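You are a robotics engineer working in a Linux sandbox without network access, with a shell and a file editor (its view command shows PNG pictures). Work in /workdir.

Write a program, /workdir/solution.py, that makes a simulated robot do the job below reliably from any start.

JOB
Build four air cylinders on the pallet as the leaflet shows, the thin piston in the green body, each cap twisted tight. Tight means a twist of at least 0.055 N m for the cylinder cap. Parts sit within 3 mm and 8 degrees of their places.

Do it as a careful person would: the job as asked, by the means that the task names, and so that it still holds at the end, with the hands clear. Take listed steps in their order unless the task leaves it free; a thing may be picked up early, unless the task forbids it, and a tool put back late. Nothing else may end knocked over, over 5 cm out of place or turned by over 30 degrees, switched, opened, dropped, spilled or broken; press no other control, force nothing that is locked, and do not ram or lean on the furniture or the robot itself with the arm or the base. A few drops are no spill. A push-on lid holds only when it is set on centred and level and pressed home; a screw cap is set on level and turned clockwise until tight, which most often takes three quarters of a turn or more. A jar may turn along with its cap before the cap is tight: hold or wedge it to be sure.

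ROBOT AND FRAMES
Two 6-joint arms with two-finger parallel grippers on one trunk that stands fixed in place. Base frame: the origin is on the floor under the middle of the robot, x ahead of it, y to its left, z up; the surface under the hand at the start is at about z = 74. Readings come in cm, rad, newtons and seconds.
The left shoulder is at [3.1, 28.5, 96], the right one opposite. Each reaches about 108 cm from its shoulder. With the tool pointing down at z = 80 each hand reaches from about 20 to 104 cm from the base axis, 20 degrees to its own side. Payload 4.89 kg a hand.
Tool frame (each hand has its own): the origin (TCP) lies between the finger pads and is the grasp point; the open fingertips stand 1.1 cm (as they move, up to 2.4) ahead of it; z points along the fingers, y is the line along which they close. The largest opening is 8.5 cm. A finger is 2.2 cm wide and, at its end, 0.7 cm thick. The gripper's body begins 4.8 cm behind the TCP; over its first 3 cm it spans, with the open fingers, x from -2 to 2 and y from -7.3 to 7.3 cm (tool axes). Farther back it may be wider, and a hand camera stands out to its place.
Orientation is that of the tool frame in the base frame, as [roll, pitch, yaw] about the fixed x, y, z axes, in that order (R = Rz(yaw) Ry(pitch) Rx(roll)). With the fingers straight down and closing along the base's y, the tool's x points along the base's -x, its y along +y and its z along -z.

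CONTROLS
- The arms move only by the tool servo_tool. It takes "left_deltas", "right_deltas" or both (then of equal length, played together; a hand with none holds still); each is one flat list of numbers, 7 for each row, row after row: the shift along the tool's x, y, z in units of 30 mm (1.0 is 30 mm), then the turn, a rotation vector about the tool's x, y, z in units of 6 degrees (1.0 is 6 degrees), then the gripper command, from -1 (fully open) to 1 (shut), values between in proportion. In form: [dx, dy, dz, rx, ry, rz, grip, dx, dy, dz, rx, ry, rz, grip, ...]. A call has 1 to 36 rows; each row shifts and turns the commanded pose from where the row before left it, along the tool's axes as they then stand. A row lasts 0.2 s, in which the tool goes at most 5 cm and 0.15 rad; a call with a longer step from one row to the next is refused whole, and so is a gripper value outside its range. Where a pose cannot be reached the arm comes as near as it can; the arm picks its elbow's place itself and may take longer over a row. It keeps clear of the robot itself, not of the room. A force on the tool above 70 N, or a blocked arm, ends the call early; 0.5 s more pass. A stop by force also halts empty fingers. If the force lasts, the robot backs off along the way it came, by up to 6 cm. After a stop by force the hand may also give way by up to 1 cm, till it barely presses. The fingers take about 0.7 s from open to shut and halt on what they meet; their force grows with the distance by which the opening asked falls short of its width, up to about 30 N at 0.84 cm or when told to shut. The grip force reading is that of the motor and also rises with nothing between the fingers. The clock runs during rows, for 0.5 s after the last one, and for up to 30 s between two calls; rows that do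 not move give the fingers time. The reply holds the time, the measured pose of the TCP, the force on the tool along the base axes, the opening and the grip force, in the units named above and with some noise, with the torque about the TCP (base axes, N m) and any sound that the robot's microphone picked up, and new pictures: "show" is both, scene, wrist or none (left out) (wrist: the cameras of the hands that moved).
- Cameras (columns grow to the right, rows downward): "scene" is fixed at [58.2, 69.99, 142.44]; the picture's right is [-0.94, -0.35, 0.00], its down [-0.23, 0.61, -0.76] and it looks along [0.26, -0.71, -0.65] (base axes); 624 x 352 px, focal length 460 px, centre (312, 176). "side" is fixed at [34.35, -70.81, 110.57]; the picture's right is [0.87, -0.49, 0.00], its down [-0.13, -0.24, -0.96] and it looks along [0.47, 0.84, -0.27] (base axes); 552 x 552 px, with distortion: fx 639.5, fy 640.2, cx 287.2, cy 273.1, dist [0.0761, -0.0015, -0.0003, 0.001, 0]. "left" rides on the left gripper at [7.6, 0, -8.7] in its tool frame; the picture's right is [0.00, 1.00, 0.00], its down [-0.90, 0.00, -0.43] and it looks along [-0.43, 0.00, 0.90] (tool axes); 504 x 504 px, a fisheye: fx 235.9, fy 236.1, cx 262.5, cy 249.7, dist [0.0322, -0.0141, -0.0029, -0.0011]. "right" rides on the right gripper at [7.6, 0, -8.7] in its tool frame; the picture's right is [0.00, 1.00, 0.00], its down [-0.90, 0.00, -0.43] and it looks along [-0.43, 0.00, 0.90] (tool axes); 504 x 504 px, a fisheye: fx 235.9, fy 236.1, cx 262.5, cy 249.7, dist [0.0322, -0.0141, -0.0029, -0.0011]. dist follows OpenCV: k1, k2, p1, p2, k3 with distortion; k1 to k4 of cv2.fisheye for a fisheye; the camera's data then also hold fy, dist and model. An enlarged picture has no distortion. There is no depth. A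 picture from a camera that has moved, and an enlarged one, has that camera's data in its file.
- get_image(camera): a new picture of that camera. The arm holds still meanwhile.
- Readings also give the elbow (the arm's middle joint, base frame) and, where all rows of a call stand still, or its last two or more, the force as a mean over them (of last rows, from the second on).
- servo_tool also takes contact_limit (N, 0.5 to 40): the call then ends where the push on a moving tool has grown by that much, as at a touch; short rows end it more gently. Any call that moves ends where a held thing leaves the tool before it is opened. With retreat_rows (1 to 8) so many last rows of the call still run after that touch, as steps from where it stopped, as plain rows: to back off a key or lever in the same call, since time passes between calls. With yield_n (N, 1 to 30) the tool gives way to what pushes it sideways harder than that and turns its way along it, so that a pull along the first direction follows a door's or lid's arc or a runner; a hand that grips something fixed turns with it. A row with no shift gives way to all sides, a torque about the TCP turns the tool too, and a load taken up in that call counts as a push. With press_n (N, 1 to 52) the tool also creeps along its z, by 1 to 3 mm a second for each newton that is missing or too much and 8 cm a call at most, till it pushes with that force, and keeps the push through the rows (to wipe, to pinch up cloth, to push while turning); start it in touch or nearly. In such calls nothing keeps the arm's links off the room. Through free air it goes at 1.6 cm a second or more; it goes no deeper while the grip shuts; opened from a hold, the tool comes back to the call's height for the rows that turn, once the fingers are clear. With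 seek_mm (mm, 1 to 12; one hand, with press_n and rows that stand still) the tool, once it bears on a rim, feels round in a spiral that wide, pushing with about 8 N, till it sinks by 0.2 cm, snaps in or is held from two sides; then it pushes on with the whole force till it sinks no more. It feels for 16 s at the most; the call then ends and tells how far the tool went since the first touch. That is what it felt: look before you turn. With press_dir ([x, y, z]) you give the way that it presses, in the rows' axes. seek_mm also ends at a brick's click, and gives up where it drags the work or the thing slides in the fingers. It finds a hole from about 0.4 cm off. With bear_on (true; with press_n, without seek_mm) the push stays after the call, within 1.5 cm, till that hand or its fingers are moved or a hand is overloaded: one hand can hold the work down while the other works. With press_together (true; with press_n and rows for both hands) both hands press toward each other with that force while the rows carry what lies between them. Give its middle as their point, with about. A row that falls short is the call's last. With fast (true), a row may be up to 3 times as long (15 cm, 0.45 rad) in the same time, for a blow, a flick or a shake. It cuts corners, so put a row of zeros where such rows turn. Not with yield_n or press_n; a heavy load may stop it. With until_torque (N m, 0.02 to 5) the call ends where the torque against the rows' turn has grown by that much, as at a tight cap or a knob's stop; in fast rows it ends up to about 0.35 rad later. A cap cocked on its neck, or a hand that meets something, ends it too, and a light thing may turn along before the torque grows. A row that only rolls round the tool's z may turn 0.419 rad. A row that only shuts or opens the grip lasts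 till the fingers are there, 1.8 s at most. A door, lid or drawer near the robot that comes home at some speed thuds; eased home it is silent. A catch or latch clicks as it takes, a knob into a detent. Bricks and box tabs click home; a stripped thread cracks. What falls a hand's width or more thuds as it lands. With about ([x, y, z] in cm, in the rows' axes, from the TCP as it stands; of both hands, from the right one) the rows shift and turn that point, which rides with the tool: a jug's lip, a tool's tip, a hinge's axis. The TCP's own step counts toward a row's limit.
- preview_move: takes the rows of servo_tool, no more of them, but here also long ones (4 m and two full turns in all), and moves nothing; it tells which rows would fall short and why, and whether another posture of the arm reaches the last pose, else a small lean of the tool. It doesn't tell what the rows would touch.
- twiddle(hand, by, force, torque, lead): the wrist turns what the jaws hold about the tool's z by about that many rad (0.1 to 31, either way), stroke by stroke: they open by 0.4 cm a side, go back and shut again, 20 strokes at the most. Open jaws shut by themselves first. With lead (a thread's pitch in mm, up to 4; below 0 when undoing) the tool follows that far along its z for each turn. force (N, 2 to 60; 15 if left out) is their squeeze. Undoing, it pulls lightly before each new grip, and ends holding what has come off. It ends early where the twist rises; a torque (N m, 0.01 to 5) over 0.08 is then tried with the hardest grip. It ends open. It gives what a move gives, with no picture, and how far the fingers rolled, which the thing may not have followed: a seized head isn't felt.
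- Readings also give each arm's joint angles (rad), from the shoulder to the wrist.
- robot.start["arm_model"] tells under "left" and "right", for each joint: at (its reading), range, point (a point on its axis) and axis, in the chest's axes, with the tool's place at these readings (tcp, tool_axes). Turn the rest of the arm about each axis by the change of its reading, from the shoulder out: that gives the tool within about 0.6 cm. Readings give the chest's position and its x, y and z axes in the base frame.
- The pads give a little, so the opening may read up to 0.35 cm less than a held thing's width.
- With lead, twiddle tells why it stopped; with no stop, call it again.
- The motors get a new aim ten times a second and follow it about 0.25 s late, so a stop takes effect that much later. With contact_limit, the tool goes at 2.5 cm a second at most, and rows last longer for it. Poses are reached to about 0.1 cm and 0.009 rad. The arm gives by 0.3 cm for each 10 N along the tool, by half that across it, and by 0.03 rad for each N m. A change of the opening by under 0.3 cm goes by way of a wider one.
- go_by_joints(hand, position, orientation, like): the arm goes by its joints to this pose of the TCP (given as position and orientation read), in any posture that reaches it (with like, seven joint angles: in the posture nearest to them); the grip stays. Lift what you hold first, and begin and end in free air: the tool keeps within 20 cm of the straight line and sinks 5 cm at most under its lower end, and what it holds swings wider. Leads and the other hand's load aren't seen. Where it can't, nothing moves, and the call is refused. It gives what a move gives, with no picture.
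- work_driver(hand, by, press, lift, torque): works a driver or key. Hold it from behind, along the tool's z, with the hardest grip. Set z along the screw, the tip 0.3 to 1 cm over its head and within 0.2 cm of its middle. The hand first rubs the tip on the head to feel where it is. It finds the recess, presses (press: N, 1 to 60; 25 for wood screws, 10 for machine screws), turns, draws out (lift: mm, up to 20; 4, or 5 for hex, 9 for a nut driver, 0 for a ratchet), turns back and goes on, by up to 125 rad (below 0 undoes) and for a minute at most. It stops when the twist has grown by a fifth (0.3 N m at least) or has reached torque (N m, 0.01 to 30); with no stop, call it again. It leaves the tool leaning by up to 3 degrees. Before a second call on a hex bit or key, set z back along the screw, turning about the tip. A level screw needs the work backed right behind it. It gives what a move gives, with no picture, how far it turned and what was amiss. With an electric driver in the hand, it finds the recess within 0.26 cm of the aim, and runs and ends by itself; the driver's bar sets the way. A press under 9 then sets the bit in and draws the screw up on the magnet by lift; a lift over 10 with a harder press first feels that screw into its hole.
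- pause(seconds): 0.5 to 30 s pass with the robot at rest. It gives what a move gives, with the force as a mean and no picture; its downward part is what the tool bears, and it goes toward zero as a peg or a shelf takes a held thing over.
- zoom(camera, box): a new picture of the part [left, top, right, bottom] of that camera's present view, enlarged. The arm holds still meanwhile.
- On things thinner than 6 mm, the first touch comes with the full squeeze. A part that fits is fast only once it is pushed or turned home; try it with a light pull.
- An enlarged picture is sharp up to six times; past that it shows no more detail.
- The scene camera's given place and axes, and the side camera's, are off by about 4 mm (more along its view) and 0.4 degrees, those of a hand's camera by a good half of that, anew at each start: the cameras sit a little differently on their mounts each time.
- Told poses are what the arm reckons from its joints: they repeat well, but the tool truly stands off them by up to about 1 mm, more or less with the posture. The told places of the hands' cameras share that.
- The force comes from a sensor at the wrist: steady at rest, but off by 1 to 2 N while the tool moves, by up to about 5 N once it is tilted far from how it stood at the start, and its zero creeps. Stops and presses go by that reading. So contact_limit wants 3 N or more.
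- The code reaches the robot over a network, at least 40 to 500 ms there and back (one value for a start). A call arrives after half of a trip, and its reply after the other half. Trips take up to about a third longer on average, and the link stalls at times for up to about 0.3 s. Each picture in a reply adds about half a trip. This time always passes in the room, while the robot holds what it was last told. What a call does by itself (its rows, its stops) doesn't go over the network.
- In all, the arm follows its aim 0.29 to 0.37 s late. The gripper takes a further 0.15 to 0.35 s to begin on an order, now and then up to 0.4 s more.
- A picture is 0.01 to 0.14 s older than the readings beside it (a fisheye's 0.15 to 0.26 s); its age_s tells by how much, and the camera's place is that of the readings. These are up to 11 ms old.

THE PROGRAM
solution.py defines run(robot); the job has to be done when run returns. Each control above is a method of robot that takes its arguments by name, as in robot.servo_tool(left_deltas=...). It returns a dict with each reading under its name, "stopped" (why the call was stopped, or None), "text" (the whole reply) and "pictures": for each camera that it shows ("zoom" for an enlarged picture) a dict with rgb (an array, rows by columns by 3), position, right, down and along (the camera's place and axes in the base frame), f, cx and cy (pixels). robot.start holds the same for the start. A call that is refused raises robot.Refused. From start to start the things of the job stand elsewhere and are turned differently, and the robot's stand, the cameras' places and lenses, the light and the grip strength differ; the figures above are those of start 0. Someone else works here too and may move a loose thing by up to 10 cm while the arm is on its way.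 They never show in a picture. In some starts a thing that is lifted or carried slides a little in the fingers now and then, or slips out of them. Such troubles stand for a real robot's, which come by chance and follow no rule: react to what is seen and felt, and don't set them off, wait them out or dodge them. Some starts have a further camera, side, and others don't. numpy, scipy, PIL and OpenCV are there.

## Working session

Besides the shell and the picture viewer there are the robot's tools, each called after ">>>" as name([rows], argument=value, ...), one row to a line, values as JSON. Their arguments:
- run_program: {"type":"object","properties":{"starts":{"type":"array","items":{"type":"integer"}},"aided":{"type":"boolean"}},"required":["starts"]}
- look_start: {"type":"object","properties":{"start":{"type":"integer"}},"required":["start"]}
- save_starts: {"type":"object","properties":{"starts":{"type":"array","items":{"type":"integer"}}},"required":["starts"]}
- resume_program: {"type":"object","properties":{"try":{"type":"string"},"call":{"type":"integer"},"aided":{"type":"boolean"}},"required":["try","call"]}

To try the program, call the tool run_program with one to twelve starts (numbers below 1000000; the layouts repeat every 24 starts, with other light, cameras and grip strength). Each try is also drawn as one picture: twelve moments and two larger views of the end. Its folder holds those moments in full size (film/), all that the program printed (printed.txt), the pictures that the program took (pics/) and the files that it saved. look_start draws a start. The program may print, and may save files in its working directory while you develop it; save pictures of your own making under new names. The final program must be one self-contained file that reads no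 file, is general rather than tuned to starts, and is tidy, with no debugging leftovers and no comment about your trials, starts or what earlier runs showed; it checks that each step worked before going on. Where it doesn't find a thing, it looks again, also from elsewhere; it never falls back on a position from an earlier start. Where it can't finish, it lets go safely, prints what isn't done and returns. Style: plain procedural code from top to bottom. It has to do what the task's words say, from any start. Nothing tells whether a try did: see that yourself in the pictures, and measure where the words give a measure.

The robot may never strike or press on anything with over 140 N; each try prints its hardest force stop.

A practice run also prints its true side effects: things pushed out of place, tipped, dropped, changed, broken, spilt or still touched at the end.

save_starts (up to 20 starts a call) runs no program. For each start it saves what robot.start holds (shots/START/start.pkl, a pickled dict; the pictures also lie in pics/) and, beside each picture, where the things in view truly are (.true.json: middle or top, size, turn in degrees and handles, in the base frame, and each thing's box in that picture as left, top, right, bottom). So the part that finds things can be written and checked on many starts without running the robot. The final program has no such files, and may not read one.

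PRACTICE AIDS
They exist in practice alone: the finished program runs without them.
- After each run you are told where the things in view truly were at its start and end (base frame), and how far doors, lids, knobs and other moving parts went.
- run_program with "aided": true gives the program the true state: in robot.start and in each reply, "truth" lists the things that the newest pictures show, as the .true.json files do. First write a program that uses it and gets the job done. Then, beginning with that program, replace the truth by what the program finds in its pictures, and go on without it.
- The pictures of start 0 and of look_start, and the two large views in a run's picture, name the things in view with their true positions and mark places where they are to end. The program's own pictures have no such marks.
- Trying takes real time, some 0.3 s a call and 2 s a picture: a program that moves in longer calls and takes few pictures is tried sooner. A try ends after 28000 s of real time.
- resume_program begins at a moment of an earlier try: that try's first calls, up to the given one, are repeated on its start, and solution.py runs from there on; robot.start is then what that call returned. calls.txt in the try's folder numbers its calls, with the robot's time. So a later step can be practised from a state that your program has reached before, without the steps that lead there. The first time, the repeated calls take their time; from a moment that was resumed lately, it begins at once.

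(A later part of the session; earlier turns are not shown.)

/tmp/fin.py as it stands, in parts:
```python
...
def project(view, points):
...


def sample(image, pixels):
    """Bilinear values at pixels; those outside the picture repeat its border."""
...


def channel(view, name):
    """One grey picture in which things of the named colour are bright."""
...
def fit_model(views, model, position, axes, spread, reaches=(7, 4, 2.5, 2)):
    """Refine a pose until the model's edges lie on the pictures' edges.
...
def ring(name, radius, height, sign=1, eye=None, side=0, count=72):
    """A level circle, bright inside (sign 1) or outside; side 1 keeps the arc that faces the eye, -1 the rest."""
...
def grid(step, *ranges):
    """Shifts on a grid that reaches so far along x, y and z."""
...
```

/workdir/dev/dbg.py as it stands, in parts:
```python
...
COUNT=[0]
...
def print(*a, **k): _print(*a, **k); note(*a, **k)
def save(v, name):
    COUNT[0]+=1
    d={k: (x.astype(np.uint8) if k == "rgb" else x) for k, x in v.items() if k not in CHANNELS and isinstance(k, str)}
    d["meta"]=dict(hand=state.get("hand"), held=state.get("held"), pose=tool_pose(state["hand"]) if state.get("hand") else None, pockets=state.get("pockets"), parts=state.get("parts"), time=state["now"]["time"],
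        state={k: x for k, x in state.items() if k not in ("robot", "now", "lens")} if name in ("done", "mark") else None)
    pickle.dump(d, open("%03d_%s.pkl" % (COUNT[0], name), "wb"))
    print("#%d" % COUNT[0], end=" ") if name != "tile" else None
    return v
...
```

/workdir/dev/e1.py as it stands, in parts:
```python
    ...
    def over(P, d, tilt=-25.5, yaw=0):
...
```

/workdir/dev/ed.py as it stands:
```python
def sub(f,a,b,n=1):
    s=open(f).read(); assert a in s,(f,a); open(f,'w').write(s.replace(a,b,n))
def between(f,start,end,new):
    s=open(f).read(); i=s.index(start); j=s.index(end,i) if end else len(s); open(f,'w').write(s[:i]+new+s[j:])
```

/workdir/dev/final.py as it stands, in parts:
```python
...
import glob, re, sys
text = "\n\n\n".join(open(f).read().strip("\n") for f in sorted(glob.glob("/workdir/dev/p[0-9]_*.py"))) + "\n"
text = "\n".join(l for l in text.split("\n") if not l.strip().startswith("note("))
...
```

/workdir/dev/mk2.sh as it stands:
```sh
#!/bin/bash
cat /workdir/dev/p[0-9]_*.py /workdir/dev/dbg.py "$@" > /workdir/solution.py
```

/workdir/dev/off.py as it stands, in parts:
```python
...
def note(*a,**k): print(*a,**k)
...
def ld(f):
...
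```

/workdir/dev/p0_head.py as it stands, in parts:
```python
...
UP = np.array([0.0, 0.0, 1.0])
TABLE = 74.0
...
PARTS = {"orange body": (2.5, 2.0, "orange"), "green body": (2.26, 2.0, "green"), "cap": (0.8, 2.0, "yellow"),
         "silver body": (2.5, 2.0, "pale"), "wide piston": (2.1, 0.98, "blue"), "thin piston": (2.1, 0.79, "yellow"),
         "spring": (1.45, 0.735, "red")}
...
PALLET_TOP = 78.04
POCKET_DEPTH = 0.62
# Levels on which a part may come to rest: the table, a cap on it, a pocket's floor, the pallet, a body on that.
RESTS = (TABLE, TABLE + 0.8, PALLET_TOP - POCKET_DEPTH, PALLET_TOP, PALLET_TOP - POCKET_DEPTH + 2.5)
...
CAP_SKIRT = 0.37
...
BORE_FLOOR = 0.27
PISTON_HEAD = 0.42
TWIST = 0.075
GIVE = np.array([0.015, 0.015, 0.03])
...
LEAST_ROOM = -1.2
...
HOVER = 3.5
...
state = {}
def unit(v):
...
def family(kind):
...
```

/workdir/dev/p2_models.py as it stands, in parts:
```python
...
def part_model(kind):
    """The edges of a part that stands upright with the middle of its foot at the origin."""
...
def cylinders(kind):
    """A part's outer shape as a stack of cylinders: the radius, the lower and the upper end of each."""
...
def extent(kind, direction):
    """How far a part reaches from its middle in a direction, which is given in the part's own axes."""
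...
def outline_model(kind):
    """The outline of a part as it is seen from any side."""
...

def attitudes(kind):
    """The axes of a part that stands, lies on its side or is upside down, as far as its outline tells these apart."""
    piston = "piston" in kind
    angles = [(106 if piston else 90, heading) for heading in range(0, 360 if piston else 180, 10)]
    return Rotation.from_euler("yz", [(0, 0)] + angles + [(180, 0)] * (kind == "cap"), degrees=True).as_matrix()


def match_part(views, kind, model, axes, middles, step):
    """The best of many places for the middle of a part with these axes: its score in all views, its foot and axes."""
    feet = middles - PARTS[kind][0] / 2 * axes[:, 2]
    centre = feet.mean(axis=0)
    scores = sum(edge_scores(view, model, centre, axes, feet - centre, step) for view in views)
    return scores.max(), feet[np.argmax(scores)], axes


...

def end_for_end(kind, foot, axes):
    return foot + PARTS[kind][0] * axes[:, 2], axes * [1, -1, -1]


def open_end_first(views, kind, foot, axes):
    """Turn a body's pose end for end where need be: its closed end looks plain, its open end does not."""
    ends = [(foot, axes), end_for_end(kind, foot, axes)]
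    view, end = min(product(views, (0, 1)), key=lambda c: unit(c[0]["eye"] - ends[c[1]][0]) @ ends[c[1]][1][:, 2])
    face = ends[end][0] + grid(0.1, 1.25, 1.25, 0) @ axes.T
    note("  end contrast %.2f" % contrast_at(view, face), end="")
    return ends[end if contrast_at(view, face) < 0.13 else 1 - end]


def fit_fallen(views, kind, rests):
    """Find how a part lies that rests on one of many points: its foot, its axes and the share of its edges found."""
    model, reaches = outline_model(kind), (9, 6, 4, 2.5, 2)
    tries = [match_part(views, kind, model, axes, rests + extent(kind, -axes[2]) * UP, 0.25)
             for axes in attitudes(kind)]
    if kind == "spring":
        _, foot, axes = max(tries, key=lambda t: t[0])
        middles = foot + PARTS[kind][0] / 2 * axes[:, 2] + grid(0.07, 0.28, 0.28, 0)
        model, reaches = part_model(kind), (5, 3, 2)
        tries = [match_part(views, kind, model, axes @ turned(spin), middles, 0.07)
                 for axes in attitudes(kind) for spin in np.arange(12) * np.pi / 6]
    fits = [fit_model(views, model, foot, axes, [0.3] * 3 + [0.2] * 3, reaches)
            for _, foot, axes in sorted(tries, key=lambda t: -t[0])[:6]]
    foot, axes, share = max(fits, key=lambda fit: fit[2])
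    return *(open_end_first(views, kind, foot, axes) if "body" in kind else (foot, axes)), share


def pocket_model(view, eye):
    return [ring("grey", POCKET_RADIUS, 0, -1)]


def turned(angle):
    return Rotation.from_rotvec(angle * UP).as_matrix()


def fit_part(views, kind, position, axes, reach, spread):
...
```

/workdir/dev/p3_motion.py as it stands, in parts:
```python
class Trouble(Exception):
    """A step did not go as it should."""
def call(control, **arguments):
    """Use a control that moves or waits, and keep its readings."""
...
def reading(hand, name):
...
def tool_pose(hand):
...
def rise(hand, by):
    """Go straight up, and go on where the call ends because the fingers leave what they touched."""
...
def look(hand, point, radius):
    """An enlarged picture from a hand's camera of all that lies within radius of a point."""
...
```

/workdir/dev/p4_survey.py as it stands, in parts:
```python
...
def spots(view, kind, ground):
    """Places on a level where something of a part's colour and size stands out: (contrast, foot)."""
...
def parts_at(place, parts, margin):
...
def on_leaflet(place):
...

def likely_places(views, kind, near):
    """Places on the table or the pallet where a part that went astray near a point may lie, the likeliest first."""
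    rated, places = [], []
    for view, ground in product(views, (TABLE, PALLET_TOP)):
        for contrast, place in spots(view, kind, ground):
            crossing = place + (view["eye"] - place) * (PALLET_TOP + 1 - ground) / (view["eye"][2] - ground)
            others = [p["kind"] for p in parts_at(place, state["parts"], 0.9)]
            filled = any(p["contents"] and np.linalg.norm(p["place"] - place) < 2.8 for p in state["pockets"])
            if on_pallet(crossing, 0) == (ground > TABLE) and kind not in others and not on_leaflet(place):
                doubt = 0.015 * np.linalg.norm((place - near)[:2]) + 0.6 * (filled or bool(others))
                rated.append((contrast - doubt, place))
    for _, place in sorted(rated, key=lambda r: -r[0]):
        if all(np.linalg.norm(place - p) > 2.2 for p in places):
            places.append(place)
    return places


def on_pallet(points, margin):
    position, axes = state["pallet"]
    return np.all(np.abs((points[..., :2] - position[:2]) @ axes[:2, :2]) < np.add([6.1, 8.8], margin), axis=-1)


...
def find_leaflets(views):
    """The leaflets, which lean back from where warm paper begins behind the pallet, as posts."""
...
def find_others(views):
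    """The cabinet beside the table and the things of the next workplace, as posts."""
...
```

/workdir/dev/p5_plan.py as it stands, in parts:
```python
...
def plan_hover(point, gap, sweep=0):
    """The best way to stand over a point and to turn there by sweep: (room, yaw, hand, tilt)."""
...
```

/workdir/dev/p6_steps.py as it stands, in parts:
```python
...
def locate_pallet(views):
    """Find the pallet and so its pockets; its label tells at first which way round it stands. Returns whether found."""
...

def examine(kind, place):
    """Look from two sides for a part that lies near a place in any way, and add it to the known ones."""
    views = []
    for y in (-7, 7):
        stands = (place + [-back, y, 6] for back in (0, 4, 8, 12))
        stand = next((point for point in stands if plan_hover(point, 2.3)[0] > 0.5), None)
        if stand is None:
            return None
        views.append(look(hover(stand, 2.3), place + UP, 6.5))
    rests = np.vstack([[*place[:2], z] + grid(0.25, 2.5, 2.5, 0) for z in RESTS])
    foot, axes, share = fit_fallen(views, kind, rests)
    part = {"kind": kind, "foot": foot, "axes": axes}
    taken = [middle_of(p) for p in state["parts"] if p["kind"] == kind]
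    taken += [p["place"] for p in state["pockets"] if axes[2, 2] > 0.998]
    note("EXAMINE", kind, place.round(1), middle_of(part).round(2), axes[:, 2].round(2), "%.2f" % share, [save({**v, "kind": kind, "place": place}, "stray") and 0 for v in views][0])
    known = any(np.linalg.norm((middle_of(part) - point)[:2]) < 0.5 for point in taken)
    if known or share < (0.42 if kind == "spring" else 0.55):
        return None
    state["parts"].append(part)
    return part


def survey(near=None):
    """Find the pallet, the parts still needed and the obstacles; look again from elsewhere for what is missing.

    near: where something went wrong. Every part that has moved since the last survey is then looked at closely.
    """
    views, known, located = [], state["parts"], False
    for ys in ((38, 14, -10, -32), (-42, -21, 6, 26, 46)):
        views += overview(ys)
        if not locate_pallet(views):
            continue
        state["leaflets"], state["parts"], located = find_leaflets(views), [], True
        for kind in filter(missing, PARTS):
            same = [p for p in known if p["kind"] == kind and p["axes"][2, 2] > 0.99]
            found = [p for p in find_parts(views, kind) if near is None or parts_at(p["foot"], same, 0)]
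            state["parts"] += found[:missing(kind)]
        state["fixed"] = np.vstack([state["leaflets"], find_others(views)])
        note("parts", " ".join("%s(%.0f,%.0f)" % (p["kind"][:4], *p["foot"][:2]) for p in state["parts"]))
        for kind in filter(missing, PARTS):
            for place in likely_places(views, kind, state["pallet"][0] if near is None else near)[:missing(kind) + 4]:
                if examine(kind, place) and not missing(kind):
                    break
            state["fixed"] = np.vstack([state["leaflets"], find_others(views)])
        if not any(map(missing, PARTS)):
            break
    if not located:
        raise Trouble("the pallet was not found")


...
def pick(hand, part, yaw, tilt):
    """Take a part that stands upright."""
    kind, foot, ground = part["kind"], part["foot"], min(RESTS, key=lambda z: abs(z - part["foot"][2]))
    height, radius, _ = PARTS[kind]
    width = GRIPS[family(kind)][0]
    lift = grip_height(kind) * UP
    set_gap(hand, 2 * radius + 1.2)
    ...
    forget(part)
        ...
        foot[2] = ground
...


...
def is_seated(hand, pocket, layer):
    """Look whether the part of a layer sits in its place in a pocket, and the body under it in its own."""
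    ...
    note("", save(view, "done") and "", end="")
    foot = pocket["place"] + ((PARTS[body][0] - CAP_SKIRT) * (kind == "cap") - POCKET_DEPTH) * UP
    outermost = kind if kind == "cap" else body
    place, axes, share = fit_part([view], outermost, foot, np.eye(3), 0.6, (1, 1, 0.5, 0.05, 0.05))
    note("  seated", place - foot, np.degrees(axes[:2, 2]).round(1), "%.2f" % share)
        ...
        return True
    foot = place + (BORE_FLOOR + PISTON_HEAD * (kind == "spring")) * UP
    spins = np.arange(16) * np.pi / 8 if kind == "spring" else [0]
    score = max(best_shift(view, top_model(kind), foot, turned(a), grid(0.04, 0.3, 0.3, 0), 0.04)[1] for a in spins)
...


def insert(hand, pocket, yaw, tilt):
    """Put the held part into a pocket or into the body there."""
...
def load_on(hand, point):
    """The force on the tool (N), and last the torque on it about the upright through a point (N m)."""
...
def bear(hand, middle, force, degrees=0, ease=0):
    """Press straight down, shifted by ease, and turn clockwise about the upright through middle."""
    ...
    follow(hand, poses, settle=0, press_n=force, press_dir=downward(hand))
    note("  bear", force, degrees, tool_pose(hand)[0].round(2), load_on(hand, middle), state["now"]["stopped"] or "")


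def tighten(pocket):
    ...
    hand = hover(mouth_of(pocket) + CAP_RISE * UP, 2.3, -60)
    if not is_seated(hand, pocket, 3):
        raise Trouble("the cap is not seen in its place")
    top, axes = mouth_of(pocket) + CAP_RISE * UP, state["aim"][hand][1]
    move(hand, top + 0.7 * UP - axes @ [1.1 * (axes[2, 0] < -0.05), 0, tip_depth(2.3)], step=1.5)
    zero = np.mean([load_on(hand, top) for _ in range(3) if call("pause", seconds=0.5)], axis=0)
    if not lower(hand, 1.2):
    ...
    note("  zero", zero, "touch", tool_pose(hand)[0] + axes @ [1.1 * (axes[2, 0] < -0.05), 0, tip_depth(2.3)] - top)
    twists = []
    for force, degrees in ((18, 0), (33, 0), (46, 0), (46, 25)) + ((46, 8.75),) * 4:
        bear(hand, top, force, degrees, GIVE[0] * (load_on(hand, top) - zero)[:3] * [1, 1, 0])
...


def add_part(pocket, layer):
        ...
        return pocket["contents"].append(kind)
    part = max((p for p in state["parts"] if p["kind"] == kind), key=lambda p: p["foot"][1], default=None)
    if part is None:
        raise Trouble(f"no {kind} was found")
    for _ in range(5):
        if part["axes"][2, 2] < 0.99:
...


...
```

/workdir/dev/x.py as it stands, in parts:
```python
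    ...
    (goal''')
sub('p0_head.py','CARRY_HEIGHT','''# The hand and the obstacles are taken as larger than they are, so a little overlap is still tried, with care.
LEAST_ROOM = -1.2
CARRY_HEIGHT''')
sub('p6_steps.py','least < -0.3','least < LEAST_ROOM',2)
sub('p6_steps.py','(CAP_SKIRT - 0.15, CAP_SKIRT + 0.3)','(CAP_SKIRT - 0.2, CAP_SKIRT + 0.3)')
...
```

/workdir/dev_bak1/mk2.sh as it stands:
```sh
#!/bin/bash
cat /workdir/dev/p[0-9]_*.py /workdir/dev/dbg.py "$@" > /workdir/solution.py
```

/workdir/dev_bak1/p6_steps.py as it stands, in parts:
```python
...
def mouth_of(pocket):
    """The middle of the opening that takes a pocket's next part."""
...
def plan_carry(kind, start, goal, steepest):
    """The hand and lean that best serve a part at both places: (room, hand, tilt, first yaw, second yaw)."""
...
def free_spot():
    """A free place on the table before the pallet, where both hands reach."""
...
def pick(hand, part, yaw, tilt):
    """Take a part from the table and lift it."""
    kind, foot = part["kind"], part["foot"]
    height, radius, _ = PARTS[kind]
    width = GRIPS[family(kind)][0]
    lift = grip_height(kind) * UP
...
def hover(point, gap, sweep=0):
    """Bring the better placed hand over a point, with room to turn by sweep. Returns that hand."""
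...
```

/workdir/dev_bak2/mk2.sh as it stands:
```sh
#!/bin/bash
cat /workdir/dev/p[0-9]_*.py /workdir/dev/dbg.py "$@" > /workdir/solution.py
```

```bash
cd /workdir/dev; cat > /tmp/e.py <<'EOF'
import sys; sys.path.insert(0, "/workdir/dev")
from ed import *
between("p0_head.py", "# Levels on which a part may come", "LABEL =", "")
between("p2_models.py", "def attitudes(", "def match_part(", '''def attitudes(kind):
    """The axes of a part that stands, leans or lies, as far as its outline tells these apart."""
    piston = "piston" in kind
    lying = [(106 if piston else 90, heading) for heading in range(0, 360 if piston else 180, 10)]
    leaning = product((22, 45, 68) + (87, 130, 155) * piston, range(0, 360, 30))
    return Rotation.from_euler("yz", [(0, 0), *lying, *leaning] + [(180, 0)] * piston, degrees=True).as_matrix()


''')
between("p2_models.py", "def end_for_end(", "def pocket_model(", '''def end_for_end(kind, foot, axes):
    """The other pose that gives a body, a spring or a cap the same outline."""
    _, low, high = cylinders(kind)[0]
    return foot + (low + high) * axes[:, 2], axes * [1, -1, -1]


def right_way_round(views, kind, foot, axes):
    """Turn a pose end for end where need be: a body's closed end and a cap's top look plain, their other ends don't."""
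    _, low, high = cylinders(kind)[0]
    poses = [(foot, axes), end_for_end(kind, foot, axes)]
    level, outward = (high, 1) if kind == "cap" else (low, -1)
    view, end = max(product(views, (0, 1)), key=lambda c: outward * unit(c[0]["eye"] - foot) @ poses[c[1]][1][:, 2])
    rings = np.array([ring("", radius, level)[1] for radius in np.arange(0.75, 1.8, 0.1)])
    pixels = project(view, poses[end][0] + rings @ poses[end][1].T)
    grey = sample(channel(view, "grey"), pixels)[:, ~sample(view["hidden"], pixels).any(axis=0)]
    ribs = np.median(np.abs(np.diff(np.log(grey + 5), axis=0)).max(axis=0)) if grey.size else 0
    note("  ribs %.3f" % ribs, end="")
    return poses[end if ribs < 0.07 else 1 - end]


def fit_fallen(views, kind, rests):
    """Find how a part lies that rests on one of many points: its foot, its axes and the share of its edges found."""
    model, reaches = outline_model(kind), (9, 6, 4, 2.5, 2)
    tries = [match_part(views, kind, model, axes, rests + extent(kind, -axes[2]) * UP, 0.25)
             for axes in attitudes(kind)]
    if kind == "spring":
        _, foot, axes = max(tries, key=lambda t: t[0])
        middles = foot + PARTS[kind][0] / 2 * axes[:, 2] + grid(0.07, 0.28, 0.28, 0.21)
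        model, reaches = part_model(kind), (5, 3, 2)
        tries = [match_part(views, kind, model, axes @ turned(spin), middles, 0.07)
                 for axes in attitudes(kind) for spin in np.arange(12) * np.pi / 6]
    fits = [fit_model(views, model, foot, axes, [0.3] * 3 + [0.2] * 3, reaches)
            for _, foot, axes in sorted(tries, key=lambda t: -t[0])[:8]]
    foot, axes, share = max(fits, key=lambda fit: fit[2])
    return *(right_way_round(views, kind, foot, axes) if family(kind) in ("body", "cap") else (foot, axes)), share


''')
between("p4_survey.py", "def likely_places(", "def on_pallet(", '''def foot_in(pocket, layer):
    """Where the foot of a layer's part stands once it is in its pocket."""
    levels = (0, BORE_FLOOR, BORE_FLOOR + PISTON_HEAD, PARTS[pocket["wanted"][0]][0] - CAP_SKIRT)
    return pocket["place"] + (levels[layer] - POCKET_DEPTH) * UP


def without_known(view, kind):
    """A copy of a view in which the known parts of a kind's colour, loose or built in, are painted over."""
    known = [(p["kind"], p["foot"], p["axes"]) for p in state["parts"]]
    known += [(built, foot_in(p, layer), np.eye(3)) for p in state["pockets"] for layer, built in enumerate(p["contents"])]
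    rgb, ground = view["rgb"].copy(), np.median(view["rgb"], axis=(0, 1)).tolist()
    for other, foot, axes in known:
        for radius, *ends in cylinders(other) * (PARTS[other][2] == PARTS[kind][2]):
            outline = foot + np.vstack([ring("", radius + 0.2, z)[1] for z in ends]) @ axes.T
            if np.all((outline - view["eye"]) @ view["axes"][:, 2] > 1):
                cv2.fillConvexPoly(rgb, cv2.convexHull(np.rint(project(view, outline)).astype(np.int32)), ground)
    return {"rgb": rgb, **{name: view[name] for name in ("eye", "axes", "f", "centre", "hidden")}}


def likely_places(views, kind, near):
    """Places on the table or the pallet where a part that went astray near a point may lie, the likeliest first."""
    rated, places = [], []
    for view, ground in product([without_known(view, kind) for view in views], (TABLE, PALLET_TOP)):
        for contrast, place in spots(view, kind, ground):
            crossing = place + (view["eye"] - place) * (PALLET_TOP + 1 - ground) / (view["eye"][2] - ground)
            if on_pallet(crossing, 0) == (ground > TABLE) and not on_leaflet(place):
                filled = any(p["contents"] and np.linalg.norm(p["place"] - place) < 2.5 for p in state["pockets"])
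                taken = filled or bool(parts_at(place, state["parts"], 0.9))
                rated.append((contrast - 0.015 * np.linalg.norm((place - near)[:2]) - 0.4 * taken, place))
    for _, place in sorted(rated, key=lambda r: -r[0]):
        if all(np.linalg.norm(place - p) > 2.2 for p in places):
            places.append(place)
    return places


''')
between("p6_steps.py", "def examine(", "def survey(", '''def viewpoints(place):
    """Up to two points, well apart, from which a hand can look at a place."""
    chosen = []
    for up, back, aside in product((6, 14), (0, 4, 8, 12), (-7, 7, 0, -12, 12)):
        point = place + [-back, aside, up]
        if len(chosen) < 2 and all(np.linalg.norm(point - c) > 9 for c in chosen) and plan_hover(point, 2.3)[0] > 0.5:
            chosen.append(point)
    return chosen


def find_fallen(views, kind, place):
    """The part of a kind that close views show near a place, unless it is a known one or has dropped into its place."""
    rests = np.array([*place[:2], PALLET_TOP - 0.8]) + grid(0.25, 2.5, 2.5, 2) * [1, 1, 1.62]
    foot, axes, share = fit_fallen([without_known(view, kind) for view in views], kind, rests)
    home = any(kind in p["wanted"][:len(p["contents"]) + 1] and np.linalg.norm((foot - p["place"])[:2]) < 0.35
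               and foot[2] < mouth_of(p)[2] - 0.2 for p in state["pockets"])
    note("EXAMINE", kind, place.round(1), (foot + PARTS[kind][0] / 2 * axes[:, 2]).round(2), axes[:, 2].round(2), "%.2f" % share, "home" * home)
    if home or share < (0.42 if kind == "spring" else 0.55):
        return None
    return {"kind": kind, "foot": foot, "axes": axes}


def examine(kind, place):
    """Look from two sides for a part that lies near a place in any way, and add it to the known ones."""
    views = [look(hover(point, 2.3), place + UP, 6.5) for point in viewpoints(place)]
    note("", [save({**v, "kind": kind, "place": place}, "stray") and 0 for v in views] and "", end="")
    part = find_fallen(views, kind, place) if views else None
    if part:
        state["parts"].append(part)
    return part


''')
sub("p6_steps.py", '''    kind, foot, ground = part["kind"], part["foot"], min(RESTS, key=lambda z: abs(z - part["foot"][2]))
''', '''    kind, foot = part["kind"], part["foot"]
    ground = foot[2] if foot[2] > TABLE + 0.3 else TABLE
''')
sub("p6_steps.py", '''    foot = pocket["place"] + ((PARTS[body][0] - CAP_SKIRT) * (kind == "cap") - POCKET_DEPTH) * UP
    outermost = kind if kind == "cap" else body
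''', '''    outermost, foot = (kind, foot_in(pocket, layer)) if kind == "cap" else (body, foot_in(pocket, 0))
''')
sub("p6_steps.py", '''    foot = place + (BORE_FLOOR + PISTON_HEAD * (kind == "spring")) * UP
''', '''    foot = place + foot_in(pocket, layer) - foot_in(pocket, 0)
''')
between("p6_steps.py", "    twists = []\n", "    if not is_seated(hand, pocket, 3):\n        raise Trouble(\"the cap is not seen in its place\")\n\n\ndef add_part", '''    twists, tight, level = [], False, tool_pose(hand)[0][2]
    for force, degrees in ((18, 0), (33, 0), (46, 0), (46, 25)) + ((46, 8.75),) * 4:
        bear(hand, top, force, degrees, GIVE[0] * (load_on(hand, top) - zero)[:3] * [1, 1, 0])
        twists.append((load_on(hand, top) - zero)[3])
        tight = len(twists) > 5 and sum(twist - twists[2] > TWIST for twist in twists[3:]) > 1
        if tight or tool_pose(hand)[0][2] < level - 0.3:
            break
    rise(hand, HOVER)
    note("  twists", np.array(twists))
    if not tight:
        raise Trouble("the cap did not come tight")
''')
sub("p6_steps.py", '''load_on(hand, middle), state["now"]["stopped"] or "")''', '''load_on(hand, middle), reading(hand, "finger_gap"), state["now"]["stopped"] or "")''')
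sub("p6_steps.py", '''    part = max((p for p in state["parts"] if p["kind"] == kind), key=lambda p: p["foot"][1], default=None)
    if part is None:
        raise Trouble(f"no {kind} was found")
''', '''    parts = sorted((p for p in state["parts"] if p["kind"] == kind), key=lambda p: -p["foot"][1])
    if not parts:
        raise Trouble(f"no {kind} was found")
    part = next((p for p in parts if plan_carry(kind, p["foot"], free_spot(), 40)[0] >= LEAST_ROOM), parts[0])
''')
sub("dbg.py", '''    print("#%d" % COUNT[0], end=" ") if name != "tile" else None''', '''    note("#%d" % COUNT[0], end=" ") if name != "tile" else None''')
EOF
python3 /tmp/e.py; cat > t27.py <<'EOF'
from off import *
import time, multiprocessing as mp
def load_state(m):
    state.update(parts=m["parts"], pockets=m["pockets"])
def one(fs):
    V=[ld(f) for f in fs]; load_state(V[0]["meta"]); t0=time.time()
    import io, contextlib
    o=io.StringIO()
    with contextlib.redirect_stdout(o): part=find_fallen(V,V[0]["kind"],V[0]["place"])
    return "%s %s %.0fs"%("/".join(fs[0].split("/")[-2:])[:18], o.getvalue().strip(), time.time()-t0)
if __name__=="__main__":
    jobs=[]
    for pat in sys.argv[1:]:
        for d in sorted(glob.glob(f"/workdir/runs/{pat}*")):
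            fs=sorted(glob.glob(d+"/*stray.pkl")); jobs+=[fs[i:i+2] for i in range(0,len(fs),2)]
    with mp.Pool(8) as P:
        for r in P.imap(one,jobs): print(r)
EOF
nproc; OMP_NUM_THREADS=1 OPENBLAS_NUM_THREADS=1 timeout 560 python3 t27.py 028 029 030 031
```

```text
2
028_start73/011_st EXAMINE wide piston [74.5 -0.5 74. ] [73.57 -2.02 74.67] [-0.25 -0.92 -0.3 ] 0.87 26s
028_start73/015_st EXAMINE spring [ 75.7 -11.4  74. ] [74.51 -9.21 74.77] [0.01 0.01 1.  ] 0.62 34s
028_start73/019_st ribs 0.012EXAMINE silver body [70.5 12.6 74. ] [70.15 11.15 76.01] [-0.   -1.    0.01] 0.97 22s
028_start73/031_st ribs 0.238EXAMINE silver body [88.  5. 78.] [88.69  4.11 78.23] [ 0.67 -0.22  0.71] 0.37 20s
028_start73/033_st ribs 0.011EXAMINE silver body [70.8  9.9 74. ] [70.15 11.15 76.05] [ 0.   -1.   -0.01] 1.00 22s
028_start73/035_st EXAMINE wide piston [73.6 -1.6 74. ] [73.56 -2.01 74.71] [-0.23 -0.91 -0.35] 0.92 25s
028_start73/037_st ribs 0.970EXAMINE silver body [74.7 17.6 74. ] [74.65 17.64 75.22] [0. 0. 1.] 1.00 22s
028_start73/039_st EXAMINE wide piston [69.6 11.6 74. ] [68.98 10.87 75.11] [-0.02  0.01  1.  ] 0.77 26s
028_start77/013_st EXAMINE spring [77.3  2.6 74. ] [77.05  1.72 78.79] [ 0.33  0.94 -0.  ] 0.83 32s
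028_start77/017_st ribs 0.017EXAMINE green body [64.8  7.9 74. ] [64.98  6.75 75.95] [ 0.18 -0.98  0.  ] 1.00 21s
028_start77/019_st ribs 0.030EXAMINE green body [ 68.9 -15.   74. ] [ 68.92 -14.99  75.2 ] [ 0.  0. -1.] 0.93 21s
028_start77/023_st EXAMINE wide piston [64.8  7.9 74. ] [65.11  6.03 74.64] [ 0.19 -0.91 -0.36] 0.98 25s
028_start77/035_st ribs 0.029EXAMINE green body [ 68.9 -15.   74. ] [ 68.92 -15.03  75.19] [-0.01 -0.   -1.  ] 0.94 22s
028_start77/037_st EXAMINE wide piston [64.9  6.4 74. ] [65.22  6.1  74.68] [ 0.19 -0.92 -0.35] 0.97 25s
028_start77/039_st EXAMINE thin piston [81.4 -8.2 74. ] [81.39 -8.34 75.09] [-0.01 -0.    1.  ] 1.00 23s
028_start77/041_st EXAMINE spring [77.1  1.9 78. ] [77.12  1.79 78.9 ] [0.33 0.94 0.  ] 0.82 31s
028_start77/043_st ribs 0.050EXAMINE green body [65.9 -4.1 74. ] [66.81 -5.67 76.02] [ 0.34 -0.94  0.01] 0.88 20s
028_start77/045_st ribs 1.323EXAMINE green body [ 68.9 -16.1  74. ] [ 68.85 -16.12  75.2 ] [-0.01 -0.    1.  ] 0.92 20s
028_start77/047_st EXAMINE wide piston [65.9 -4.1 74. ] [65.73 -4.17 75.02] [-0.01  0.01  1.  ] 0.81 25s
028_start77/049_st EXAMINE spring [64.8  8.  74. ] [64.81  8.11 74.65] [ 0.02 -0.01  1.  ] 0.63 32s
029_start34/044_st EXAMINE wide piston [82.4  0.8 74. ] [82.47  0.59 75.09] [-0.02  0.02  1.  ] 0.84 24s
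030_start76/030_st ribs 0.805EXAMINE green body [85.1 23.8 74. ] [85.03 23.69 75.25] [-0.02  0.    1.  ] 0.81 19s
030_start76/085_st EXAMINE spring [72.5  0.5 74. ] [72.48  0.27 74.6 ] [0.02 0.   1.  ] 0.63 32s
030_start79/030_st ribs 1.056EXAMINE orange body [74.1 27.6 74. ] [74.05 27.6  75.28] [-0.   -0.01  1.  ] 0.95 22s
030_start79/048_st ribs 0.844EXAMINE silver body [81.2 22.9 74. ] [80.94 22.92 75.33] [-0.01 -0.    1.  ] 0.99 20s
030_start79/060_st ribs 0.888EXAMINE silver body [86.2 22.4 74. ] [86.04 22.49 75.26] [ 0. -0.  1.] 0.99 16s
031_start100/044_s EXAMINE wide piston [74.9 21.9 74. ] [74.96 21.74 74.99] [-0.02 -0.01  1.  ] 0.71 25s
031_start101/019_s ribs 0.897EXAMINE orange body [83.1 21.1 74. ] [83.07 21.09 75.24] [-0.01  0.    1.  ] 0.88 22s
031_start102/070_s EXAMINE spring [66.8 17.5 74. ] [66.71 17.25 74.77] [0.02 0.   1.  ] 0.65 33s
031_start102/114_s ribs 0.018EXAMINE cap [87.6 -7.1 74. ] [87.66 -7.05 74.47] [ 0.02 -0.    1.  ] 0.99 13s
031_start102/116_s ribs 0.227EXAMINE cap [68.2 -5.  74. ] [66.32 -7.35 76.01] [ 0.69 -0.61 -0.4 ] 0.30 19s
031_start102/127_s ribs 0.013EXAMINE cap [67.  -8.5 74. ] [66.93 -8.43 74.49] [0.04 0.08 1.  ] 0.86 17s
031_start102/129_s ribs 0.364EXAMINE cap [74.3 -5.  74. ] [73.87 -3.9  74.42] [-0.01  0.   -1.  ] 0.94 19s
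031_start102/131_s ribs 0.008EXAMINE cap [68.4  2.  74. ] [68.37  3.06 74.47] [0. 0. 1.] 0.91 17s
031_start102/133_s ribs 0.334EXAMINE cap [68.3 -4.9 74. ] [69.17 -3.95 74.36] [ 0. -0. -1.] 0.94 18s
031_start102/135_s ribs 0.009EXAMINE cap [73.3  3.  74. ] [72.33  1.15 74.56] [ 0.05 -0.09  1.  ] 0.84 19s
031_start102/148_s ribs 0.089EXAMINE cap [81.6 22.4 78. ] [78.75 23.31 75.97] [ 1.   -0.09  0.03] 0.36 16s
031_start102/159_s ribs 0.082EXAMINE cap [81.6 23.4 78. ] [78.75 21.97 75.94] [ 0.99 -0.15  0.06] 0.33 17s
031_start102/170_s ribs 0.101EXAMINE cap [81.5 22.5 78. ] [78.88 23.47 76.06] [ 0.99 -0.07  0.11] 0.41 15s
031_start105/087_s ribs 0.016EXAMINE cap [76.2 13.8 74. ] [76.29 13.74 74.43] [0.   0.08 1.  ] 0.72 17s
031_start105/089_s ribs 0.437EXAMINE cap [70.   6.2 74. ] [69.46  4.85 74.44] [-0.04 -0.04 -1.  ] 0.81 18s
031_start105/091_s ribs 0.019EXAMINE cap [73.1 12.2 74. ] [72.8  11.02 74.43] [0.   0.01 1.  ] 0.91 18s
031_start105/093_s ribs 0.400EXAMINE cap [70.  19.1 74. ] [70.19 17.92 74.43] [-0.01  0.   -1.  ] 0.91 18s
031_start105/104_s ribs 0.394EXAMINE cap [77.6 20.6 74. ] [77.62 20.4  74.36] [-0.01  0.   -1.  ] 0.90 17s
031_start105/106_s ribs 0.019EXAMINE cap [70.   6.2 74. ] [70.23  4.57 74.4 ] [0.04 0.04 1.  ] 0.93 18s
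031_start105/108_s ribs 0.390EXAMINE cap [73.1 12.2 74. ] [72.82 10.83 74.39] [-0.04 -0.02 -1.  ] 0.94 17s
031_start105/110_s ribs 0.021EXAMINE cap [70.1 19.2 74. ] [70.35 17.5  74.41] [-0.01  0.    1.  ] 0.89 18s
031_start105/112_s ribs 0.414EXAMINE cap [70.   6.2 74. ] [70.11  4.89 74.34] [-0. -0. -1.] 0.95 17s
031_start105/114_s ribs 0.020EXAMINE cap [70.1 13.1 74. ] [69.95 11.92 74.43] [0.02 0.05 1.  ] 0.91 18s
031_start105/125_s ribs 0.015EXAMINE cap [69.9 11.8 74. ] [69.85 11.88 74.51] [0.06 0.07 1.  ] 0.93 17s
031_start105/127_s ribs 0.439EXAMINE cap [74.1  5.1 74. ] [73.95  3.38 74.41] [-0.01  0.   -1.  ] 0.90 16s
031_start105/129_s ribs 0.020EXAMINE cap [70.1 11.1 74. ] [69.76  9.35 74.44] [0.03 0.05 1.  ] 0.92 16s
031_start105/131_s ribs 0.392EXAMINE cap [72.1 17.2 74. ] [71.83 16.03 74.41] [-0.04 -0.03 -1.  ] 0.88 15s
031_start105/133_s ribs 0.019EXAMINE cap [70.1  6.1 74. ] [70.26  4.26 74.46] [0.02 0.01 1.  ] 0.91 13s
031_start106/024_s ribs 0.708EXAMINE orange body [110.2  28.   74. ] [110.05  27.95  75.42] [0.03 0.02 1.  ] 0.74 10s
031_start107/040_s EXAMINE thin piston [72.  -1.2 74. ] [72.07 -1.2  75.15] [-0. -0.  1.] 1.00 11s
```

```bash
cd /workdir/dev; python3 - <<'EOF'
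from ed import *
sub("p2_models.py","ribs < 0.07","ribs < 0.15")
sub("p6_steps.py","grid(0.25, 2.5, 2.5, 2) * [1, 1, 1.62]","grid(0.25, 3.25, 3.25, 2) * [1, 1, 1.62]")
EOF
cat > t28.py <<'EOF'
from off import *
def offline(run, first, near=None):
    V=[ld(f"/workdir/runs/{run}/{n:03d}_tile.pkl") for n in range(first,first+8)]
    m=V[0]["meta"]
    state.update(parts=[], pockets=m["pockets"], hand=m["hand"], pallet=None, held=None)
    P=np.array([p["place"] for p in m["pockets"]]); ex=unit(P[0]+P[1]-P[2]-P[3])
    state["pallet"]=(P.mean(0), np.column_stack([ex,np.cross(UP,ex),UP]))
    locate_pallet(V); state["leaflets"]=find_leaflets(V)
    state["parts"]=m["parts"]
    state["fixed"]=np.vstack([state["leaflets"],find_others(V)])
    return V
if __name__=="__main__":
    V=offline("031_start102",140)
    print(np.array(likely_places(V,"cap",np.array([87.2,11,86])))[:6])
    V=offline("031_start103",11)
    L=likely_places(V,"green body",np.array([92,32,86])); print(np.array(L)[:6]); print(viewpoints(L[0]))
    print(plan_carry("green body",np.array([100.2,35.4,74]),mouth_of(state["pockets"][2]),22.5), plan_carry("green body",np.array([100.2,35.4,74]),free_spot(),40))
EOF
python3 t28.py
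```

```text
pallet [84.216 16.999 78.04 ] 0.81
[[ 84.75   10.875  78.04 ]
 [ 70.5   -29.75   74.   ]
 [ 91.625  -9.375  74.   ]
 [ 85.5    -9.25   74.   ]
 [ 80.5    -9.25   74.   ]
 [ 83.125 -10.125  74.   ]]
pallet [88.462  7.97  78.04 ] 0.96
[[100.    35.25  74.  ]]
[array([100.  ,  28.25,  80.  ]), array([92.  , 35.25, 80.  ])]
(np.float64(1.4458594674390781), 'left', np.float64(10.0), np.int64(15), np.int64(0)) (np.float64(1.4458594674390781), 'left', np.float64(10.0), np.int64(15), np.int64(0))
```

```bash
cd /workdir/dev; cat > e20.py <<'EOF'


# experiment: let parts fall during the carry to exercise the recovery
_glide, _insert = glide, insert
EXP = {"armed": False, "rng": None}
def insert(hand, pocket, yaw, tilt):
    if EXP["rng"] is None: EXP["rng"] = np.random.default_rng(int(abs(state["pallet"][0][0]) * 1e6))
    EXP["armed"] = EXP["rng"].random() < 0.3
    return _insert(hand, pocket, yaw, tilt)
def glide(hand, poses, **options):
    if not (EXP["armed"] and state["held"]): return _glide(hand, poses, **options)
    EXP["armed"] = False
    k = int(len(poses) * EXP["rng"].uniform(0.45, 1.05)); poses = (poses + poses[-1:] * 3)[:k + 2]
    rows = []; position, axes = state["aim"][hand]; opened = 1 - 2 * (state["held"]["gap"] + 1.0) / 8.5
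    for i, (goal, goal_axes) in enumerate(poses):
        turn = Rotation.from_matrix(axes.T @ goal_axes).as_rotvec(degrees=True)
        rows.append([*(axes.T @ (goal - position) / 3), *(turn / 6), opened if i >= k - 1 else state["grip"][hand]])
        position, axes = goal, goal_axes
    call("servo_tool", show="none", **{f"{hand}_deltas": np.ravel(rows[:36]).tolist()})
    state["grip"][hand] = opened; state["aim"][hand] = tool_pose(hand)
    raise Trouble(f"DROP {state['held']['kind']}")
EOF
./mk2.sh e20.py
```

```text
(no output)
```

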